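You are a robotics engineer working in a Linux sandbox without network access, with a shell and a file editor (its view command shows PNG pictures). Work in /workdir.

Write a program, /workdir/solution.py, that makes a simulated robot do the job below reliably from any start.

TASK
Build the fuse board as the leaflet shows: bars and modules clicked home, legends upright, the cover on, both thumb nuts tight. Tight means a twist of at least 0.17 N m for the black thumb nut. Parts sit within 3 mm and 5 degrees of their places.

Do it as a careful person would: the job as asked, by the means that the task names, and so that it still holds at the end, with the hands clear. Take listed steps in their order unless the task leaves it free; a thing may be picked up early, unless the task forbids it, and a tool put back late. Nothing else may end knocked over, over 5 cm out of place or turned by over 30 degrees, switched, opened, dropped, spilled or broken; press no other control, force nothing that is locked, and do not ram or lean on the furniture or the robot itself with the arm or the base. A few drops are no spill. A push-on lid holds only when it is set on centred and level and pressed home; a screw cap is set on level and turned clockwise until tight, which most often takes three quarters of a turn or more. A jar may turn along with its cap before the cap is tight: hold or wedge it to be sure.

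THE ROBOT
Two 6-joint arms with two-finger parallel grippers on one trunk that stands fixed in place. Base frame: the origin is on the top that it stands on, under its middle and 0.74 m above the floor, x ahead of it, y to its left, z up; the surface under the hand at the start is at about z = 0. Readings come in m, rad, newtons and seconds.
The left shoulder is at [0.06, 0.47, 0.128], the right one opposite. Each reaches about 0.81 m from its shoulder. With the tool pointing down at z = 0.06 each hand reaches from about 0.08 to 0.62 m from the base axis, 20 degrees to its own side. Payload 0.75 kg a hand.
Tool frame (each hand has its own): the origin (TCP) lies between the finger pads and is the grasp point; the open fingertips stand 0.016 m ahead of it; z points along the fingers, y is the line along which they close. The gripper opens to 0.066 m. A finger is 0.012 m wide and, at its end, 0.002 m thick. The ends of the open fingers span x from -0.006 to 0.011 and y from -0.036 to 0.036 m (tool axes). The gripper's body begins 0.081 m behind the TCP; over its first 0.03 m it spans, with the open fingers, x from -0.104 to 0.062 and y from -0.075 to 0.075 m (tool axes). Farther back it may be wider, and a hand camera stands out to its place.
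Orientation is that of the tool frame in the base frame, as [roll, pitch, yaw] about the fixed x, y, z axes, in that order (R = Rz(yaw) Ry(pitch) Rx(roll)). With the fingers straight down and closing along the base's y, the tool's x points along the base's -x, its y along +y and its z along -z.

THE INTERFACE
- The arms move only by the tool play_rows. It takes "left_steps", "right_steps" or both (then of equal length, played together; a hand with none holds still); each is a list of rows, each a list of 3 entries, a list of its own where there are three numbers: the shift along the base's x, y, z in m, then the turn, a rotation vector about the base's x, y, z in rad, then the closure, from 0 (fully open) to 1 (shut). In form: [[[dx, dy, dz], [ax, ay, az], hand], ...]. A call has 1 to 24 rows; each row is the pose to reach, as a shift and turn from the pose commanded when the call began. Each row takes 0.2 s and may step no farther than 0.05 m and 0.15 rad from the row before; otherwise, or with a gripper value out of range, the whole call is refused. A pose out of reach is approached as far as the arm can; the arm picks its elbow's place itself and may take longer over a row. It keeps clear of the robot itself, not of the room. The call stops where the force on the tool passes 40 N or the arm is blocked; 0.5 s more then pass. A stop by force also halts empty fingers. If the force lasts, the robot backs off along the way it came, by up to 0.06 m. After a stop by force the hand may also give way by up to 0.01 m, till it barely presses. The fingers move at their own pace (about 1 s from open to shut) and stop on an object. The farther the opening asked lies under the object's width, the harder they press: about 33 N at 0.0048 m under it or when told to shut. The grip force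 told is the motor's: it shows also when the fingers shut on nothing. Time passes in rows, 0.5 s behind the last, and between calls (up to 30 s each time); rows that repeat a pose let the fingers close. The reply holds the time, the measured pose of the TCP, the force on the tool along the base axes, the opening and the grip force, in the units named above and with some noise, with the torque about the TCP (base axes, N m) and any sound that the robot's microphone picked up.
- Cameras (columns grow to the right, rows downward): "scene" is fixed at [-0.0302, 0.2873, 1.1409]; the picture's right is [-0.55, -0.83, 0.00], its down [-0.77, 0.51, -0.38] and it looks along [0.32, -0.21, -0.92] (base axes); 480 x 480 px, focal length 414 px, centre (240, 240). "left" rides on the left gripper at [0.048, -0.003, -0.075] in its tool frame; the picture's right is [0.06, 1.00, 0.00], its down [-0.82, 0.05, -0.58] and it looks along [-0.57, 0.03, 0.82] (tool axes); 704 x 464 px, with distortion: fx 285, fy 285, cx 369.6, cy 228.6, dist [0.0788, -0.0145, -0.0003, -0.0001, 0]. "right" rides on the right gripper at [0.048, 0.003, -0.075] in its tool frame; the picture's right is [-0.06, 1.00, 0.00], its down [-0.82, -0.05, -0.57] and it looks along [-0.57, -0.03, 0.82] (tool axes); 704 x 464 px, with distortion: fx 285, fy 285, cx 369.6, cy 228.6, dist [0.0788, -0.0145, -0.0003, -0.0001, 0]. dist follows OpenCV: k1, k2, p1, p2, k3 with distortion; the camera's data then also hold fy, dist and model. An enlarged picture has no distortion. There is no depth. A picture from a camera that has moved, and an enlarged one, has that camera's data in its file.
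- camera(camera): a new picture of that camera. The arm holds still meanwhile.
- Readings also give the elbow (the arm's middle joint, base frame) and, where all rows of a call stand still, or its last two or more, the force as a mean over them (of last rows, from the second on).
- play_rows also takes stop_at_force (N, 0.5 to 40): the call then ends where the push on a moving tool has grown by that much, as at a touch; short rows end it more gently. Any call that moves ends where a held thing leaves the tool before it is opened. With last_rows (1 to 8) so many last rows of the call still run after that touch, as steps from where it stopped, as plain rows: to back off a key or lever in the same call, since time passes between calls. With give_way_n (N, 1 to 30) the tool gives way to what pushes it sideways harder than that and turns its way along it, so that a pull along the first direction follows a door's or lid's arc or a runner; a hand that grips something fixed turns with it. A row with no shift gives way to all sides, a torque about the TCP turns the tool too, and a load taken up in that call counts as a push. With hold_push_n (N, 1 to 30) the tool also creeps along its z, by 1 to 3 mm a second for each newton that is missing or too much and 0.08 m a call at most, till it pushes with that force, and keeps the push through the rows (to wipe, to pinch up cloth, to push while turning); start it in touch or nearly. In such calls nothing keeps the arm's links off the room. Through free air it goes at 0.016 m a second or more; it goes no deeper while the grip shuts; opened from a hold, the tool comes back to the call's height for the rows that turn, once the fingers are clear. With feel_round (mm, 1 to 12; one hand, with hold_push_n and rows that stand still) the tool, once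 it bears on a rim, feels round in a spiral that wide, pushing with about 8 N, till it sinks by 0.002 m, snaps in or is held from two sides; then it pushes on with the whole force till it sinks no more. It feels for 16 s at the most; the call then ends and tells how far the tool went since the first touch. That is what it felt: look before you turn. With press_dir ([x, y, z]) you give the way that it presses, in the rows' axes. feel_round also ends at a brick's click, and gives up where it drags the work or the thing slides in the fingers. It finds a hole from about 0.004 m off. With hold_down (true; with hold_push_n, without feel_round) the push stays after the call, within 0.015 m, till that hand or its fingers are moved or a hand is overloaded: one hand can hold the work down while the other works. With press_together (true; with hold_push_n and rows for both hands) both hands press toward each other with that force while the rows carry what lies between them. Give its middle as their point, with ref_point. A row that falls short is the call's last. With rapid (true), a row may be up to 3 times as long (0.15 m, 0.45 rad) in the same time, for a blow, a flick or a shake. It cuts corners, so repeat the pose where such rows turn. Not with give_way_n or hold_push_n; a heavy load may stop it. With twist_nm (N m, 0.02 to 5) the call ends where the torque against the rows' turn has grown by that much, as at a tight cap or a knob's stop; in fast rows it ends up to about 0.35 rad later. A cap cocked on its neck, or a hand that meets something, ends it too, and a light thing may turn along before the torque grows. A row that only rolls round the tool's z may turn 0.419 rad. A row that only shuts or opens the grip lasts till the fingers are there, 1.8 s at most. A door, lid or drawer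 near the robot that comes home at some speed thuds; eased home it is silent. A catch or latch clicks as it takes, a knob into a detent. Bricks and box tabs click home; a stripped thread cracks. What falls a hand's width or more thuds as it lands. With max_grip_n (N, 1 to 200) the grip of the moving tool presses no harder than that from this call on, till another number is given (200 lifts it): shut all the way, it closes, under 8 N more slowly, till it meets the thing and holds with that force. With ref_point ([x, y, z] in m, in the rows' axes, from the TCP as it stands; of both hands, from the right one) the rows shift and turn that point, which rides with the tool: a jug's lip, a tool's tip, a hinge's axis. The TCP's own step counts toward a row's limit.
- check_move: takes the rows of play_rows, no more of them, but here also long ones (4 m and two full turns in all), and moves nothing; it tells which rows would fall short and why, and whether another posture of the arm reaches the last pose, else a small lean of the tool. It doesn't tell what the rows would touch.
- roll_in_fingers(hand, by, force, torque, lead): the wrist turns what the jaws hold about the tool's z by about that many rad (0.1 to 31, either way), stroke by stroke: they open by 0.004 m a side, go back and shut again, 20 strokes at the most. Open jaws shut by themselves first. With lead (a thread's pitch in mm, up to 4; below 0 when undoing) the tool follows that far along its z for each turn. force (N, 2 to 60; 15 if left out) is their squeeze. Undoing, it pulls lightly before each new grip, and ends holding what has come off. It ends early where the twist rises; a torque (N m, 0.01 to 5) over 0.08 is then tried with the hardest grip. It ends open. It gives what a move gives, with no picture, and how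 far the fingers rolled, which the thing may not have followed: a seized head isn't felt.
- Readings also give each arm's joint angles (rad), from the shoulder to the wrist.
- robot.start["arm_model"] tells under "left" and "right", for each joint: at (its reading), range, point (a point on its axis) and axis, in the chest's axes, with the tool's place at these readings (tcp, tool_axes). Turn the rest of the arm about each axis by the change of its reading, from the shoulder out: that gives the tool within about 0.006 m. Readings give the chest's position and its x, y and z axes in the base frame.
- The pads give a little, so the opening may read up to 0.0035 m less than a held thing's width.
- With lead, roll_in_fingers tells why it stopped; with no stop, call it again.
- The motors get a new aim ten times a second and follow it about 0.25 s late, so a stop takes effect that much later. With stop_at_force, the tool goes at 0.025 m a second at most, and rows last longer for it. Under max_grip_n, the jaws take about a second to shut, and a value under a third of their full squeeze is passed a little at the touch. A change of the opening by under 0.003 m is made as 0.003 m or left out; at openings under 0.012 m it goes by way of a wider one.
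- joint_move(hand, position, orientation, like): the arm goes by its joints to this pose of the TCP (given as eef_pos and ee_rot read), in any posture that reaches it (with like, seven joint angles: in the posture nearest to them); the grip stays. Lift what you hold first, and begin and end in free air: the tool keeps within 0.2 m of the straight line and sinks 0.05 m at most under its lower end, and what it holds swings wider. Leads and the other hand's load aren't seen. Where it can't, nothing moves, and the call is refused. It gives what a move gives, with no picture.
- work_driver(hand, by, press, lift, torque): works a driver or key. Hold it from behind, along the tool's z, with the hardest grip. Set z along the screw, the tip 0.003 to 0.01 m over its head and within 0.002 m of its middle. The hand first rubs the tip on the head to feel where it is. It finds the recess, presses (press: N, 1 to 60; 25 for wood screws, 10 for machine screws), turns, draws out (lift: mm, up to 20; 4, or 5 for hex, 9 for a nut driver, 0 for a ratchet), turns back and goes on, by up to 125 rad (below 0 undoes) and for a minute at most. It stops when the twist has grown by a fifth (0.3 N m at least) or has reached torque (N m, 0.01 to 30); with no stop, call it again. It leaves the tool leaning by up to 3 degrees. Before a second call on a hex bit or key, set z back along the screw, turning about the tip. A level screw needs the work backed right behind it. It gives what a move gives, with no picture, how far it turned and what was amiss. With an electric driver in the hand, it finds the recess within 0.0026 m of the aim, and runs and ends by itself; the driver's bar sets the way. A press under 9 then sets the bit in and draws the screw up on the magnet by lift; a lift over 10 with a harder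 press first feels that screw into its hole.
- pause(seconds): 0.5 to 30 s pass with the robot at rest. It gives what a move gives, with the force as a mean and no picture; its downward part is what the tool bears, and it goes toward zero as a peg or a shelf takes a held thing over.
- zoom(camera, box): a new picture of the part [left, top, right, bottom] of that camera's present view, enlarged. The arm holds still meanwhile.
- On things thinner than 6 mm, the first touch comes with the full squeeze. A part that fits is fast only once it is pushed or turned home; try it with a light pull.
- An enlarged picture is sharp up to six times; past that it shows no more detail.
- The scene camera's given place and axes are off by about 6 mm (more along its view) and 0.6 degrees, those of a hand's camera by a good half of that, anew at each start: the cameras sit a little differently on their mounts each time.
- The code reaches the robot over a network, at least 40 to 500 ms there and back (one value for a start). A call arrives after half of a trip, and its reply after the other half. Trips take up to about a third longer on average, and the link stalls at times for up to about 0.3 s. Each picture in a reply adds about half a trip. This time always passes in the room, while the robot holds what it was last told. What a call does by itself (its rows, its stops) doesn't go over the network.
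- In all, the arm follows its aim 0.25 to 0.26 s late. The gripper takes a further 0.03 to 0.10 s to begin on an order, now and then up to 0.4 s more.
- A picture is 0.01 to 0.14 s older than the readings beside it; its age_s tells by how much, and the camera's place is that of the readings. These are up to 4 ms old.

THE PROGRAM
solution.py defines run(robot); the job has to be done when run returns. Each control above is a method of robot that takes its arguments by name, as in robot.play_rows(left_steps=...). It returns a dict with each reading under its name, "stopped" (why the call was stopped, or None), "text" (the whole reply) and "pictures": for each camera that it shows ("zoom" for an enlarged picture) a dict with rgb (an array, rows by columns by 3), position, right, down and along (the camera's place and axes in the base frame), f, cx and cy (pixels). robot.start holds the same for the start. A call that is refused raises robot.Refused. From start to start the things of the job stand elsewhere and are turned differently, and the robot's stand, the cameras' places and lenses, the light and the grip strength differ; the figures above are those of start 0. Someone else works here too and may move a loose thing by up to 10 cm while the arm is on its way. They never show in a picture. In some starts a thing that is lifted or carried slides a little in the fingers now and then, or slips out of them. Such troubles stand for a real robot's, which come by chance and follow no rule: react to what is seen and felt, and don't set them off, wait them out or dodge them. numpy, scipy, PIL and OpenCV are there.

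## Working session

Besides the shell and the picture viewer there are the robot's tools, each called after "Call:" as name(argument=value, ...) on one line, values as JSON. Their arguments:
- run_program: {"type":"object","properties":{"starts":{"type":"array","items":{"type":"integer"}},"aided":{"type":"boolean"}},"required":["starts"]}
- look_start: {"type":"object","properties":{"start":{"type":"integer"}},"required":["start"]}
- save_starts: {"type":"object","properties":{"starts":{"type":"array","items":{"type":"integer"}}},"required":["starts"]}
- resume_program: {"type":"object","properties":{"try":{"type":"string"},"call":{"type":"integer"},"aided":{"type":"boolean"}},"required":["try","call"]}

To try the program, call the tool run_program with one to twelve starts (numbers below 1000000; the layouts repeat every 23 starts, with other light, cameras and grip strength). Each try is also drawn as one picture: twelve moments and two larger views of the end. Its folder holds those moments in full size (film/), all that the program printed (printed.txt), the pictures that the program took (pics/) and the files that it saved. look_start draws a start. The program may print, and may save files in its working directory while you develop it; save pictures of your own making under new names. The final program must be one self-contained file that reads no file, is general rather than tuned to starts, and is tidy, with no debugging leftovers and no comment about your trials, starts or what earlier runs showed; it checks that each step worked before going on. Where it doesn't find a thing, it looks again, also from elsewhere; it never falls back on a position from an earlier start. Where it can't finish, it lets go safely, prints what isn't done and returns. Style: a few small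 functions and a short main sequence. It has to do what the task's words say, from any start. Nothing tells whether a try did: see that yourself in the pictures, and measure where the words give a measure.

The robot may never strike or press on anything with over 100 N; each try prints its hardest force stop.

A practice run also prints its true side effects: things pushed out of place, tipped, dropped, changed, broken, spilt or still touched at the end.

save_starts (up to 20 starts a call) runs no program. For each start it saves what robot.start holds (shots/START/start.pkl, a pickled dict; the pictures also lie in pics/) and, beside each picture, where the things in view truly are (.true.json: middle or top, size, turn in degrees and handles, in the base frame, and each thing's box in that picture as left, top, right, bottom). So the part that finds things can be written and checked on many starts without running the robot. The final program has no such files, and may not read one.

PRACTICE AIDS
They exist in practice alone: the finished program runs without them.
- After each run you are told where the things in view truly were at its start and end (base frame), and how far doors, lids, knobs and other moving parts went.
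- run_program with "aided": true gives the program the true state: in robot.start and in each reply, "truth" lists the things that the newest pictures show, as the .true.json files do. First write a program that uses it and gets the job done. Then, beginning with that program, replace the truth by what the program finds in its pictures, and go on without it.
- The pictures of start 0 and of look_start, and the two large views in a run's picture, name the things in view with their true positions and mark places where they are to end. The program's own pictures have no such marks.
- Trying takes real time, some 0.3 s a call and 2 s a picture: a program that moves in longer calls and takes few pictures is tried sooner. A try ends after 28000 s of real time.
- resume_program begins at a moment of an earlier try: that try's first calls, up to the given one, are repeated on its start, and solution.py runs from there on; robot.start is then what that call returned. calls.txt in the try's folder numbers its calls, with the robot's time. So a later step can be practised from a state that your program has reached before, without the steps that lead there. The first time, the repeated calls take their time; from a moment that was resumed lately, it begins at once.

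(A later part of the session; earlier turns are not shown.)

```bash
cd /workdir && for s in 69 70 71 73 74 75 76 79 80; do echo "== $s"; grep "SETBACK\|FAILED" runs/027_start$s/log.txt | cut -c1-130 | uniq -f2 -c | head -12; done; echo 75; sed -n '/===== 4 /,$p' runs/027_start75/log.txt | grep -v "above\|width\|at grasp" | cut -c1-170 | head -60
```

```text
== 69
      1  1030 c433 SETBACK the left arm fell short: stopped in row 4 (left hand): the held thing left the tool; the commanded pose is now 
== 70
== 71
      1   223 c85 SETBACK the grommet lies otherwise than it seemed
      1   249 c97 SETBACK the grommet lies badly in the hand
      1   470 c198 SETBACK the busbar is not where it was
== 73
      1   688 c256 SETBACK the red main switch does not click home
      1  1354 c560 SETBACK the left arm does not reach there
      9  1357 c562 SETBACK no place to put the thumb nut down
      1  1382 c578 FAILED no place to put the thumb nut down
      2  1385 c580 SETBACK no place to put the thumb nut down
== 74
      1   153 c55 SETBACK the grommet lies otherwise than it seemed
      1   218 c80 SETBACK the grommet lies badly in the hand
      1   422 c180 SETBACK the green earth bar is not where it was
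      1   593 c253 SETBACK the red main switch is not where it was
== 75
      1   454 c196 SETBACK the blue neutral bar does not click home
      9   459 c199 SETBACK no place to put the blue neutral bar down
      1   489 c223 FAILED no place to put the blue neutral bar down
      2   493 c226 SETBACK no place to put the blue neutral bar down
== 76
      1   411 c162 SETBACK the hand has no room at the green earth bar
== 79
      1   197 c69 SETBACK the grommet lies otherwise than it seemed
      1   399 c160 SETBACK the left arm fell short: stopped in row 8 (left hand): the held thing left the tool; the commanded pose is now 
      2   879 c368 SETBACK the right arm fell short: stopped in row 5 (right hand): the held thing left the tool; the commanded pose is no
== 80
      2   120 c38 SETBACK the grommet lies otherwise than it seemed
75
  312 c120 ===== 4 blue neutral bar 671
  312 c120 pick blue neutral bar left 10.0 [-12.0 4.0 12.0] [0.17 -0.98 0.00] 0.04
  318 c121 cal left 0.38 [1.2 -0.88 0.52 -0.12 -0.03 -0.34]
  318 c121 #42 part blue neutral bar 0.52 0.87 [0.58 -1.2 2.4 1.4 -1.1 -0.29]
  322 c123 cal left 0.34 [0.25 0.11 -0.85 0.31 0.15 0.03]
  322 c123 #43 part blue neutral bar 0.52 0.84 [0.04 0.19 0.29 1.7 -1.3 0.24]
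  328 c126 hand over [303.9 40.7 131.2] [28.0 0.00 15.0] [-0.50 0.00 -0.87]
  332 c127 cal left 0.52 [0.54 0.07 -0.82 -0.18 0.16 -0.28]
  332 c127 #44 load blue neutral bar 0.52 [0.66 0.12 0.27 -0.71 0.52 -0.43]
  342 c130 cal right 0.43 [1.00 -1.1 0.96 -0.02 -0.13 -0.39]
  342 c130 #45 part blue neutral bar 0.57 0.75 [0.27 -0.94 3.4 0.44 -0.44 0.16]
  344 c131 cal right 0.45 [0.32 0.22 1.3 0.16 -0.07 -0.09]
  344 c131 #46 part blue neutral bar 0.50 0.77 [0.05 0.39 -0.15 -0.33 0.20 0.37]
  360 c138 cal right 0.45 [1.1 -0.92 0.93 0.09 0.07 -0.45]
  360 c138 #47 load blue neutral bar 0.34 [1.2 -0.08 -2.0 0.27 1.8 -0.61]
  360 c138 #48 load blue neutral bar 0.34 [1.2 -0.11 -2.0 0.39 1.8 -0.64]
  364 c139 cal right 0.34 [0.27 0.41 -0.47 -0.05 0.08 -0.01]
  364 c139 #49 load blue neutral bar 0.34 [-0.09 0.13 0.02 -0.05 -0.11 -0.10]
  364 c139 #50 load blue neutral bar 0.34 [-0.09 0.13 0.01 -0.06 -0.12 -0.10]
  368 c141 peck [2.8 0.06 3.6] [-0.01 2.8 3.6 0.65 -0.34 0.08] [0.10 -0.40 6.7]
  371 c144 peck [0.15 0.71 2.6] [0.50 0.11 2.6 0.39 0.19 -0.32] [-3.9 -8.0 11.6]
  374 c145 force [-4.1 -6.2 19.3]
  375 c146 pushed 16 [0.10 0.21 2.5 0.56 0.31 -0.19] False
  377 c147 force [0.80 -0.50 30.4]
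  379 c148 pushed 24 [-0.11 -0.11 2.7 0.27 0.36 0.04] False
  381 c149 force [-2.1 -3.6 34.2]
  383 c151 pushed 31 [-0.27 0.46 2.4 0.39 0.16 0.16] False
  386 c152 force [-5.0 -6.3 35.3]
  388 c154 pushed 37 [0.26 0.14 2.6 0.25 0.01 0.20] False
  389 c155 cal right 0.34 [0.08 0.34 1.4 0.07 0.19 0.04]
  389 c155 #51 load blue neutral bar 0.40 [-0.94 -0.04 -0.78 0.29 -2.0 0.40]
  389 c155 #52 load blue neutral bar 0.40 [-0.94 -0.05 -0.78 0.33 -2.0 0.40]
  393 c157 peck [1.1 0.12 4.6] [0.09 1.1 4.6 0.63 -0.06 -0.06] [-3.6 -5.9 9.6]
  395 c158 force [-4.3 -7.8 21.7]
  396 c159 pushed 16 [-0.14 1.2 4.0 0.58 0.11 -0.13] False
  399 c160 force [0.10 -0.20 28.9]
  400 c161 pushed 24 [-0.13 1.1 5.1 0.44 0.15 -0.08] False
  403 c162 force [1.0 1.6 36.3]
  405 c164 pushed 31 [-0.13 1.1 3.9 0.55 -0.13 0.23] False
  408 c165 REPLY play_rows stopped in row 9 (right hand): the force on the tool passed its limit at 40 N (the readings are from after the stop); the commanded pose is now
  408 c165 force [-0.90 -1.5 1.1]
  410 c167 pushed 40 [-0.10 2.8 4.9 0.95 -0.10 0.31] False
  411 c168 cal right 0.33 [0.83 -0.76 0.33 -0.05 0.07 -0.17]
  411 c168 #53 load blue neutral bar 0.42 [-0.85 0.15 -0.94 -0.43 -2.1 0.46]
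  411 c168 #54 load blue neutral bar 0.41 [-0.88 0.15 -0.95 -0.44 -2.2 0.48]
  414 c170 peck [0.31 0.46 4.7] [0.20 0.26 4.7 0.40 -0.36 0.40] [-5.6 -11.7 11.1]
  417 c171 force [-3.8 -7.2 21.1]
  418 c172 pushed 16 [1.0 -0.22 4.7 0.67 0.04 0.14] False
  420 c173 force [-5.1 -7.7 26.7]
  421 c174 pushed 24 [0.86 0.13 3.9 0.51 0.08 -0.17] False
  424 c175 force [-4.3 -6.5 33.3]
  426 c177 pushed 31 [0.37 0.72 4.3 0.40 0.02 -0.14] False
  428 c178 REPLY play_rows stopped in row 7 (right hand): the force on the tool passed its limit at 42 N (the readings are from after the stop); the commanded pose is now
  428 c178 force [-2.4 -2.1 1.6]
  430 c180 pushed 44 [0.81 1.1 4.0 0.82 -0.03 -0.01] False
  431 c181 cal right 0.33 [-0.51 -0.08 0.39 -0.06 0.08 -0.02]
  431 c181 #55 load blue neutral bar 0.42 [-0.89 -0.01 -0.70 -0.17 -1.9 -0.22]
  431 c181 #56 load blue neutral bar 0.42 [-0.87 -0.01 -0.70 -0.19 -1.9 -0.22]
  434 c183 peck [3.0 0.81 3.2] [-0.76 3.0 3.2 0.81 -0.03 -0.07] [1.7 0.90 9.9]
  438 c186 peck [2.0 0.39 3.4] [-0.31 2.0 3.4 0.36 -0.34 0.11] [-2.3 -2.7 10.6]
```

```bash
cd /workdir; ls; wc src/*; cat x_main1.py; cat x_dev.py; cat build.sh final.sh lg.sh
```

```text
boxcams.pkl
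boxcams2.pkl
boxcams3.pkl
build.sh
cal9.pkl
cols.pkl
dev1.py
dev2.py
dev3.py
dev4.py
dev5.py
e1.py
e2.py
e3.py
e4.py
ed.py
exp.py
explib.py
final.sh
final_025.py
lg.sh
mock.py
models0.py
par.pkl
par4.pkl
par5.pkl
parts0.pkl
pics
runs
sheet.py
shots
solution.py
src
src_018
src_019
src_021
src_022
src_023
src_023a
src_025
src_027
start0
t1.py
t10.py
t11.py
t12.py
t13.py
t14.py
t15.py
t16.py
t17.py
t18.py
t2.py
t20.py
t21.py
t22.py
t23.py
t24.py
t25.py
t26.py
t27.py
t28.py
t29.py
t3.py
t30.py
t31.py
t32.py
t33.py
t34.py
t35.py
t36.py
t37.py
t38.py
t39.py
t4.py
t40.py
t41.py
t42.py
t43.py
t44.py
t45.py
t46.py
t47.py
t48.py
t49.py
t5.py
t50.py
t51.py
t52.py
t53.py
t54.py
t55.py
t56.py
t57.py
t58.py
t59.py
t6.py
t60.py
t61.py
t62.py
t63.py
t64.py
t65.py
t66.py
t67.py
t68.py
t69.py
t7.py
t70.py
t71.py
t72.py
t73.py
t74.py
t75.py
t76.py
t77.py
t78.py
t79.py
t8.py
t80.py
t81.py
t82.py
t83.py
t84.py
t85.py
t86.py
t87.py
t88.py
t9.py
tools.py
v
vis0.py
x_dev.py
x_fric.py
x_hard.py
x_main1.py
x_self.py
x_survey.py
x_todo.py
   75   276  2013 src/a_head.py
   81   589  4645 src/b_shape.py
  160  1383  9407 src/c_models.py
  153  1162  8400 src/d_vision.py
  217  1407 10662 src/e_arm.py
  132   728  5511 src/f_bench.py
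  319  2371 17760 src/g_find.py
  239  1468 11101 src/h_look.py
  227  1826 13591 src/i_plan.py
  360  1758 14687 src/j_work.py
   27    89   878 src/k_main.py
 1990 13057 98655 total
def save_state(bench, step):
    arms = [{k: v if k != "eye" else dict(f=v.f, centre=v.centre, free=np.zeros(v.free.shape, bool), T=v.T) for k, v in a.__dict__.items() if k not in ("robot", "reply", "held")} for a in bench.arms]
    pickle.dump(dict(box=bench.box, parts=[(p.kind.name, p.T, p.seated) for p in bench.parts], arms=arms, step=step, t=DEV["t"]), open("st%02d.pkl" % step, "wb"))
STEPS = [(kind, seat) for kind in KINDS for seat in kind.seats]
def restore(robot):
    import glob
    for f in sorted(glob.glob("/workdir/runs/*/st[0-9][0-9].pkl"))[::-1]:
        d = pickle.load(open(f, "rb"))
        if abs(d["t"] - robot.start["t"]) < 15 and all(abs(np.delete(robot.start[a["side"] + "_joint angles"], 2) * a["signs"] - a["q"]).max() < .01 for a in d["arms"]):
            bench = Bench.__new__(Bench); bench.rng = np.random.default_rng(1); bench.box, bench.lost_at, bench.arms, bench.parts, bench.whim = d["box"], None, [], [], 0
            for a in d["arms"]:
                arm = Arm.__new__(Arm); arm.__dict__.update(a); arm.robot, arm.held, arm.synced = robot, None, False; arm.read(robot.start); bench.arms.append(arm)
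                arm.eye = View.__new__(View); arm.eye.__dict__.update(a["eye"])
            for n, T, s in d["parts"]:
                bench.parts.append(Part([k for k in KINDS if k.name == n][0], T)); bench.parts[-1].seated = s
            LOG("restored", f)
            return bench, d["step"]
def run(robot):
    done = ""
    try:
        if robot.start["t"] > 1:
            bench, step0 = restore(robot); DEV['bench'] = bench
        else:
            bench, step0 = Bench(robot), 0; DEV['bench'] = bench
            persist(bench, find_box, tries=3)
            LOG("box", bench.box[:3, 3] / MM, turn_of(bench.box) / DEG)
            persist(bench, survey)
            pickle.dump(dict(box=bench.box, parts=[(p.kind.name, p.T) for p in bench.parts], arms=[(a.error, a.mount, a.q) for a in bench.arms]), open("state.pkl", "wb"))
        for step, (kind, seat) in enumerate(STEPS):
            if step < step0 or step not in TODO: continue
            save_state(bench, step)
            LOG("=====", step, kind.name, round(time.time() - DEV["t0"]))
            try:
                if step == 7: persist(bench, stage_nuts, tries=4)
                persist(bench, mount, kind, bench.box @ seat, tries=TRIES)
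                done += "+"
            except Setback as s:
                done += "-"; LOG("FAILED", s)
                persist(bench, clear_hands, tries=2)
                for p in bench.loose():
                    if p.kind is kind and apart(p.T, bench.box @ seat)[0] < .01: p.seated = True
        for arm in bench.arms: park(bench, arm)
    except Exception:
        LOG(traceback.format_exc()); print(traceback.format_exc().strip().split('\n')[-1][:100])
    pickle.dump(MOVES, open('moves.pkl', 'wb'))
    print(done, round(time.time() - DEV["t0"]))
TODO, TRIES = range(0, 20), 10


import os, time, pickle, traceback
U = np.repeat([MM, DEG], 3)
DEV = dict(n=0, t0=time.time(), t=0, calls=0, log=open("log.txt", "w", buffering=1))
def _f(a):
    if isinstance(a, np.ndarray): return "[" + " ".join(_f(x) for x in a.ravel()) + "]"
    if isinstance(a, (float, np.floating)): return ("%.2f" if abs(a) < 1 else "%.1f") % a
    return str(a)
def KEEP(v, rgb): v.rgb = rgb
def LOG(*a): DEV["log"].write("%5.0f c%d %s\n" % (DEV["t"], DEV["calls"], " ".join(_f(x) for x in a)))
def FOUND(name, T, share, gain, right):
    if name.startswith("=>"): LOG(name, T[:3, 3] / MM, T[2, :3], share, gain * 1e6, right)
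def CALL(arm, control, arguments):
    r = arm.reply; DEV["t"] = r["t"]; DEV["calls"] += 1
    rest = " | ".join(l for l in r["text"].split("\n") if not l.startswith(("left_", "right_", "chest", "t:", "left joints", "right joints", "heard", "stops so far", "stopped in")) and l.strip())
    if r["stopped"] or r.get("heard") or rest: LOG("REPLY", control, r["stopped"], r.get("heard", ""), rest[:260])
def _draw(v, things, others):
    a = np.ascontiguousarray(np.clip(255 * (v.rgb / 255.) ** .7, 0, 255).astype(np.uint8))
    P, uv, n, L, *_ = outline(v, things, others, 9999); t = np.c_[n[:, 1], -n[:, 0]] * np.minimum(L, 30)[:, None] * .2
    for p, q in zip(uv - t, uv + t): cv2.line(a, tuple(np.int32(p * 16)), tuple(np.int32(q * 16)), (255, 0, 255), 1, cv2.LINE_AA, 4)
    return a
def SHOW(tag, views, things, *rest):
    others = []
    if isinstance(things, Bench): th = things.things(); things, others = th[:-3], th[-3:]
    else: others, rest = rest[0], rest[1:]
    for v in views if isinstance(views, list) else [views]:
        DEV["n"] += 1; a = _draw(v, things, others)
        cv2.putText(a, "%d %s" % (DEV["n"], tag), (5, 20), 0, .6, (255, 255, 0), 2)
        cv2.imwrite("s%03d.jpg" % DEV["n"], a[..., ::-1])
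        names = {id(s): k for k, s in SHAPES.items()}
        pickle.dump(dict(tag=tag, png=cv2.imencode(".png", v.rgb)[1], f=v.f, centre=v.centre, T=v.T, free=np.packbits(v.free), shape=v.free.shape,
                         things=[(names.get(id(s)), T) for s, T in things], others=[(names.get(id(s)), T) for s, T in others]), open("s%03d.pkl" % DEV["n"], "wb"))
    LOG("#%d" % DEV["n"], tag, *rest)
SHAPES = dict(box=BOX, mat=MAT, table=TABLE, leaflet=LEAFLET, **{k.name: k.shape for k in KINDS})
MOVES = []
_play, _learn = Arm.play, Arm.learn
def play(self, aims, **options):
    d = dict(side=self.side, q0=self.q.copy(), aim0=self.aim.copy(), aims=np.array(aims), held=self.held and self.held.kind.name, way=self.way.copy(), t0=self.reply["t"])
    out = _play(self, aims, **options)
    d.update(q=self.q.copy(), t=self.reply["t"], force=self.force.copy(), c=DEV["calls"], bias=self.bias.copy()); MOVES.append(d)
    return out
def learn(self, T, doubt):
    MOVES.append(dict(side=self.side, seen=inv(DEV["bench"].box) @ T, doubt=doubt, q=self.q.copy(), aim=self.aim.copy(), way=self.way.copy(), c=DEV["calls"], held=self.held and self.held.kind.name))
    _learn(self, T, doubt)
Arm.play, Arm.learn = play, learn
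#!/bin/bash
# usage: build.sh [extra dev files...]
cd /workdir; cat src/[a-y]_*.py "$@" > solution.py; python -c "import ast;ast.parse(open('/workdir/solution.py').read())" && wc -l solution.py
#!/bin/bash
# builds the final program: all sources without the development lines
cd /workdir; cat src/[a-y]_*.py | grep -v '^ *\(LOG\|SHOW\|FOUND\|CALL\|KEEP\)(' > ${1:-solution.py}; python -c "import ast;ast.parse(open('${1:-solution.py}').read())" && wc -l ${1:-solution.py}
#!/bin/bash
# lg.sh RUN START [from-regex] [exclude-regex]
d=$(ls -d /workdir/runs/$(printf %03d $1)_start$2); sed -n "/${3:-=====}/,\$p" $d/log.txt | grep -v "None  stops so far" | grep -v " cal \|REPLY.*eef_pos\|REPLY.*joints allow${4:+\\|$4}" | cut -c1-${W:-170}
```

```bash
cd /workdir; cat src/j_work.py src/k_main.py
```

```text
# ---------------------------------------------------------------- handling

NUT_TORQUE = .3     # N m; at least .17 is asked for


def reach(bench, arm, T):
    travel(bench, arm, arm.joints(T))


def approach(arm, T):
    arm.move(arm.line(T, .007))
    if apart(T, arm.tool())[0] > 2 * MM:
        arm.move(arm.line(T))
    LOG("at grasp", gap(T, arm.tool()) / U)


def close_on(pick, part):
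    arm, grasp = pick.arm, pick.grasp
    approach(arm, part.T @ grasp.G)
    arm.open_to(0)
    LOG("width", arm.opening / MM, grasp.width / MM)
    if not -.005 < arm.opening - grasp.width < .003:
        let_go(arm, pick.opening)
        raise Setback(f"the fingers missed the {part.kind.name}")
    arm.held, arm.grip = part, grasp.G


def let_go(arm, opening, back=.03):
    """Opens the hand where it is and draws it back along the fingers."""
    arm.relax()
    if arm.held:
        arm.held.T, arm.held = arm.tool() @ inv(arm.grip), None
    arm.open_to(opening)
    arm.withdraw(-back * arm.tool()[:3, 2])


def pick_up(planner, pick):
    bench, part, arm = planner.bench, planner.part, pick.arm
    LOG("pick", part.kind.name, arm.side, lean(part.T @ pick.grasp.G) / DEG, apply(pick.grasp.G, PAD) / MM, pick.grasp.G[:3, 2], pick.opening)
    park(bench, bench.other(arm))
    reach(bench, arm, hovers(part.T @ pick.grasp.G, pick.opening)[0])
    see_part(bench, arm, part)
    opening = planner.opening(arm, pick.grasp, part.T) or planner.opening(arm, pick.grasp, part.T, 1.5 * MM)
    if not opening:
        raise Setback(f"the hand has no room at the {part.kind.name}")
    arm.open_to(opening)
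    arm.move(arm.line(hovers(part.T @ pick.grasp.G, opening)[1]))
    see_part(bench, arm, part)
    try:
        close_on(pick, part)
    except Setback:
        lose(bench, part)
        raise
    arm.withdraw(.03 * Z)


def set_down(bench, arm, T):
    """Leaves the held part on the bench at pose T."""
    part, opening = arm.held, arm.opening + .014
    LOG("set down", T[:3, 3] / MM, lean(T @ arm.grip) / DEG)
    reach(bench, arm, shifted(T, .03 * Z) @ arm.grip)
    see_load(bench, arm)
    arm.move(arm.line(shifted(T, .005 * Z) @ arm.grip))
    arm.follow(arm.line(shifted(T, -.003 * Z) @ arm.grip, .002))
    LOG("down", gap(T @ arm.grip, arm.tool()) / U)
    let_go(arm, opening)
    part.T = T


def hand_over(bench, give, take, T):
    """Passes the held part to the other hand at pose T."""
    part = give.arm.held
    LOG("hand over", T[:3, 3] / MM, apply(take.grasp.G, PAD) / MM, take.grasp.G[:3, 2])
    reach(bench, give.arm, T @ give.arm.grip)
    see_load(bench, give.arm)
    reach(bench, take.arm, part.T @ take.grasp.G @ pose(-.07 * Z))
    take.arm.open_to(take.opening)
    see_part(bench, take.arm, part)
    take.arm.move(take.arm.line(part.T @ take.grasp.G @ pose(-.03 * Z)))
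    see_part(bench, take.arm, part)
    close_on(take, part)
    let_go(give.arm, give.opening, .07)
    park(bench, give.arm)


def shove(planner):
    """Pushes a part with the shut fingertips to where there is more room."""
    bench, part, plan = planner.bench, planner.part, planner.next_shove()
    if plan is None:
        lose(bench, part)
        raise Setback(f"the {part.kind.name} can be neither taken nor shoved")
    arm, T, way = plan
    LOG("shove", part.kind.name, arm.side, way / MM, lean(T) / DEG)
    park(bench, bench.other(arm))
    reach(bench, arm, hovers(T, 0)[0])
    before = apply(part.T, part.kind.shape.middle)
    see_part(bench, arm, part)
    T = shifted(T, (apply(part.T, part.kind.shape.middle) - before) * [1, 1, 0])
    arm.open_to(0)
    arm.move(arm.line(hovers(T, 0)[1]) + [arm.joints(T)])
    end = shifted(T, way + 3 * MM * normalised(way))
    arm.follow(arm.line(end, .004))
    arm.follow(arm.line(shifted(end, gap(arm.tool(), end)[:3].clip(-.01, .01) * [1, 1, 0]), .004))
    LOG("shoved", gap(end, arm.tool()) / U, arm.force)
    let_go(arm, 0)
    part.T = shifted(part.T, way)
    lose(bench, part)


def move_aside(planner, suits):
    """Puts a part where it suits better, or else shoves it."""
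    move = planner.by_the_bench(planner.part.T, planner.kind.rests, suits)
    if move is None:
        return shove(planner)
    pick_up(planner, move.pick)
    set_down(planner.bench, move.pick.arm, move.goal)


def fetch(bench, kind, seat):
    """Gets a part into a hand that can seat it, turning it on the bench or between the hands if need be.

    Gives the arm and the pose that the part is to take.
    """
    for _ in range(8):
        part = locate(bench, kind, seat)
        part.tries += 1
        if part.tries > 4:
            lose(bench, part)
            continue
        if kind.shape is GROMMET and abs(part.T[2, 2]) < .5:
            see_aslant(bench, nearest_arm(bench, part.T[:3, 3]), part, part.T[:3, 2])
            part.sure = True
        planner = Planner(bench, part, seat)
        if not planner.seat_is_free():
            other = min(bench.loose(part) or [part],
                        key=lambda other: clearance([(other.kind.shape, other.T)], [(kind.shape, seat)], .3))
            move_aside(Planner(bench, other, other.T), lambda T: apart(T, seat)[0] > .1)
            continue
        move = planner.next_move()
        if move is None:
            shove(planner) if part.sure else lose(bench, part)
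            continue
        pick_up(planner, move.pick)
        if move.handover:
            hand_over(bench, move.pick, *move.handover)
            return move.handover[0].arm, move.goal
        if move.seats:
            return move.pick.arm, move.goal
        set_down(bench, move.pick.arm, move.goal)
    raise Setback(f"the {kind.name} cannot be got into a grip that seats it")


def miss(arm, target):
    """How far the held part's corners are from the target at most, along and across it, and how high it is."""
    shape, T = arm.held.kind.shape, inv(target) @ arm.tool() @ inv(arm.grip)
    corners = block(*np.c_[shape.low, shape.high].ravel()[:4], 0, 0)
    return np.r_[abs(apply(T, corners) - corners)[:, :2].max(0), T[2, 3]]


def bring(bench, arm, target):
    """Takes the held part to a little over its seat, measuring on the way how it lies in the hand."""
    part = arm.held
    reach(bench, arm, over(bench, part.kind, target, CRUISE - target[2, 3]) @ arm.grip)
    see_load(bench, arm)
    if not Planner(bench, part, target).clear_way(arm, Grasp(arm.grip, arm.opening + MM), target, 2.5 * MM):
        raise Setback(f"the {part.kind.name} lies badly in the hand")
    arm.move(arm.line(over(bench, part.kind, target, part.kind.entry + .012) @ arm.grip))
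    see_load(bench, arm)


def rub(arm, T):
    """Slides the held part round and round pose T, ever wider, and rocks it about the vertical."""
    twist = .6 * MM / arm.held.kind.shape.radius
    steps = [r * np.r_[MM * np.cos(4 * r), MM * np.sin(4 * r), 0, 0, 0, twist * np.sin(1.6 * r)]
             for r in [*np.linspace(1, 5, 20), 0]]
    arm.follow([arm.joints(moved(T, step) @ arm.grip) for step in steps])


def line_up(bench, arm, target, look_first):
    """Takes the held part to just over the mouth of its seat."""
    above = over(bench, arm.held.kind, target, arm.held.kind.entry + .004)
    arm.move(arm.line(above @ arm.grip))
    if look_first:
        see_load(bench, arm)
        arm.move(arm.line(above @ arm.grip))
    LOG("above", gap(above @ arm.grip, arm.tool()) / U)


def release(arm, target):
    arm.held.T, arm.held = target, None
    let_go(arm, release_opening(arm.opening + .002))


def offset(part, target):
    """How far aside of its seat, and how high over it, the part lies."""
    off = apply(part.T, part.kind.shape.middle) - apply(target, part.kind.shape.middle)
    LOG("left", off / MM)
    return np.array([np.linalg.norm(off[:2]), off[2]])


def check_home(bench, arm, part, target):
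    """Makes sure by sight that the part lies on its seat; in doubt it is looked at from the side too."""
    def home():
        return (offset(part, target) < [.004, .0025]).all() and apart(part.T, target)[1] < 5 * DEG

    view = see_part(bench, arm, part)
    if not home():
        see_aslant(bench, arm, part, X, view)
    if not home():
        raise Setback(f"the {part.kind.name} is not home")
    part.T, part.seated = target, True


def click_in(bench, arm, target):
    """Lowers the held part till it stands well on its seat, and pushes it ever harder till it is heard to click."""
    part, home = arm.held, over(bench, arm.held.kind, target, 0)
    arm.clicked, hardest, pushed = False, [37, 40, 44, 48], False
    for attempt in range(16):
        line_up(bench, arm, target, pushed or attempt % 4 == 3)
        arm.follow(arm.line(shifted(home, -.002 * Z) @ arm.grip, .0025))
        LOG("peck", miss(arm, home) / MM, gap(home, arm.tool() @ inv(arm.grip)) / U, arm.force)
        along, across, high = miss(arm, home)
        pushed = high < .002 or max(along, across) < part.kind.play * (1 + attempt / 12)
        for newtons in (16, 24, 31, hardest.pop(0)) if pushed else ():
            if not arm.clicked:
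                arm.push(home @ arm.grip, newtons)
                LOG("pushed", newtons, gap(target, arm.tool() @ inv(arm.grip)) / U, arm.clicked)
        if not pushed:
            arm.relax()
        if arm.clicked:
            part.seated = True
            release(arm, target)
            if arm.clicked:
                return
            lose(bench, part)
            break
        if not hardest:
            break
    raise Setback(f"the {part.kind.name} does not click home")


def slip_in(bench, arm, target, depth):
    """Lowers the held part by this much into the mouth of its seat, feeling about while it comes down on the rim."""
    kind = arm.held.kind
    mouth, below = (shifted(target, (kind.entry - down) * Z) for down in (0, max(depth, .007)))
    for attempt in range(8):
        line_up(bench, arm, target, attempt > 0)
        arm.follow(arm.line(below @ arm.grip, .0025))
        LOG("peck", miss(arm, mouth) / MM, gap(mouth, arm.tool() @ inv(arm.grip)) / U, arm.force)
        if miss(arm, mouth)[2] > -.6 * depth:
            rub(arm, shifted(mouth, -.007 * Z))
            arm.follow(arm.line(below @ arm.grip, .0025))
            LOG("rubbed", miss(arm, mouth) / MM, arm.force)
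        if miss(arm, mouth)[2] < .2 * MM * attempt - .6 * depth:
            return
    raise Setback(f"the {kind.name} does not go into its seat")


def slide_home(bench, arm, target):
    """Slides the held part down till it lies on its seat, and checks that by sight."""
    part = arm.held
    slip_in(bench, arm, target, .012)
    arm.follow(arm.line(target @ arm.grip, .003))
    for newtons in (10, 20):
        arm.push(target @ arm.grip, newtons)
        LOG("pushed", newtons, gap(target, arm.tool() @ inv(arm.grip)) / U)
        if miss(arm, target)[2] < 1.5 * MM:
            break
    release(arm, target)
    check_home(bench, arm, part, target)


def set_on_stud(bench, arm, target):
    slip_in(bench, arm, target, .0045)
    release(arm, shifted(target, .005 * Z))


def tighten(bench, nut, seat):
    """Turns a nut on its stud clockwise till it is tight and seen to lie on the cover."""
    arm, tight = nearest_arm(bench, seat[:3, 3]), False
    grips = [pose(.02 * Z, rot(Z * yaw * DEG) @ rot(X * np.pi)) for yaw in range(0, 360, 30)]
    grip = min(grips, key=lambda grip: strain(arm, shifted(grip, seat[:3, 3])))
    for _ in range(14):
        reach(bench, arm, shifted(grip, nut.T[:3, 3] + .03 * Z))
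        arm.open_to(.04)
        see_part(bench, arm, nut)
        aside, high = offset(nut, seat)
        if aside > .007:
            raise Setback("the thumb nut is not on its stud")
        if tight and high < .0025:
            nut.T, nut.seated = seat, True
            return
        approach(arm, shifted(grip, nut.T[:3, 3]))
        arm.closure = .4
        reply = arm.call("roll_in_fingers", hand=arm.side, by=31, force=20, torque=NUT_TORQUE, lead=1.0)
        tight = "twist" in str(reply["stopped"])
        LOG("rolled", (arm.tool()[:3, 3] - seat[:3, 3]) / MM, lean(arm.tool()) / DEG, arm.opening)
        let_go(arm, .04)
    raise Setback("the thumb nut does not get tight")


def mount(bench, kind, seat):
    """Gets a part of this kind home in this seat."""
    def parts_there():
        return [part for part in bench.parts
                if part.kind is kind and (abs(part.T - seat)[:3, 3] < [.005, .005, .009]).all()]

    if not any(part.seated or kind is NUT_KIND for part in parts_there()):
        arm, target = fetch(bench, kind, seat)
        bring(bench, arm, target)
        (click_in if kind.play else set_on_stud if kind is NUT_KIND else slide_home)(bench, arm, target)
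    if kind is NUT_KIND:
        tighten(bench, parts_there()[0], seat)


def free_hand(bench, arm):
    """Puts down what the hand holds, or notes where it fell."""
    arm.relax()
    part = arm.held
    if part and arm.opening < .002:
        part.T, arm.held = arm.tool() @ inv(arm.grip), None
        lose(bench, part)
        arm.open_to(.03)
    elif part and bench.other(arm).held is part:
        let_go(arm, arm.opening + .01, .07)
    elif part:
        arm.withdraw(max(0, CRUISE - lowest(load(arm, arm.tool()))) * Z)
        park(bench, bench.other(arm))
        shape = part.kind.shape
        for R in UPRIGHT + sorted(ON_X + ON_Y + UPSIDE_DOWN, key=lambda R: abs(R[2]) @ (shape.high - shape.low)):
            for T in Planner(bench, part, part.T).resting_places(arm, Grasp(arm.grip, arm.opening), [R]):
                return set_down(bench, arm, T)
        raise Setback(f"no place to put the {part.kind.name} down")


def persist(bench, job, *arguments, tries=10):
    """Does a job; after a setback it frees the hands and starts anew, with ever more whim in the choice of grasps."""
    for attempt in range(tries):
        bench.whim = .25 * max(0, attempt - 1)
        try:
            for arm in bench.arms if attempt else ():
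                free_hand(bench, arm)
            return job(bench, *arguments)
        except Setback as setback:
            LOG("SETBACK", setback)
            if attempt == tries - 1:
                raise


def stage_nuts(bench):
    """Moves the nuts that the finished board would keep the hands from."""
    nuts = sorted((part for part in bench.loose() if part.kind is NUT_KIND), key=lambda part: -part.T[1, 3])
    board = copy.copy(bench)
    board.parts = [Part(kind, bench.box @ seat) for kind in KINDS[:-1] for seat in kind.seats] + nuts
    for nut, seat in zip(nuts, NUT_KIND.seats):
        later = Planner(board, nut, bench.box @ seat)
        if not later.directly(nut.T):
            move_aside(Planner(bench, nut, later.seat), later.directly)


def clear_hands(bench):
    for arm in bench.arms:
        free_hand(bench, arm)
        park(bench, arm)


def run(robot):
    bench, steps = Bench(robot), [(kind, seat) for kind in KINDS for seat in kind.seats]
    try:
        persist(bench, find_box, tries=3)
        persist(bench, survey)
        while steps:
            kind, seat = steps[0]
            if kind is MODULES[0]:
                with suppress(Setback):
                    persist(bench, stage_nuts, tries=4)
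            persist(bench, mount, kind, bench.box @ seat)
            steps.pop(0)
        print("The fuse board is built.")
    except Setback as trouble:
        print(f"Stopped because {trouble}. Not done: {', '.join(kind.name for kind, _ in steps)}.")
    try:
        persist(bench, clear_hands, tries=3)
    except Setback as trouble:
        print(f"The hands are not clear: {trouble}.")
```

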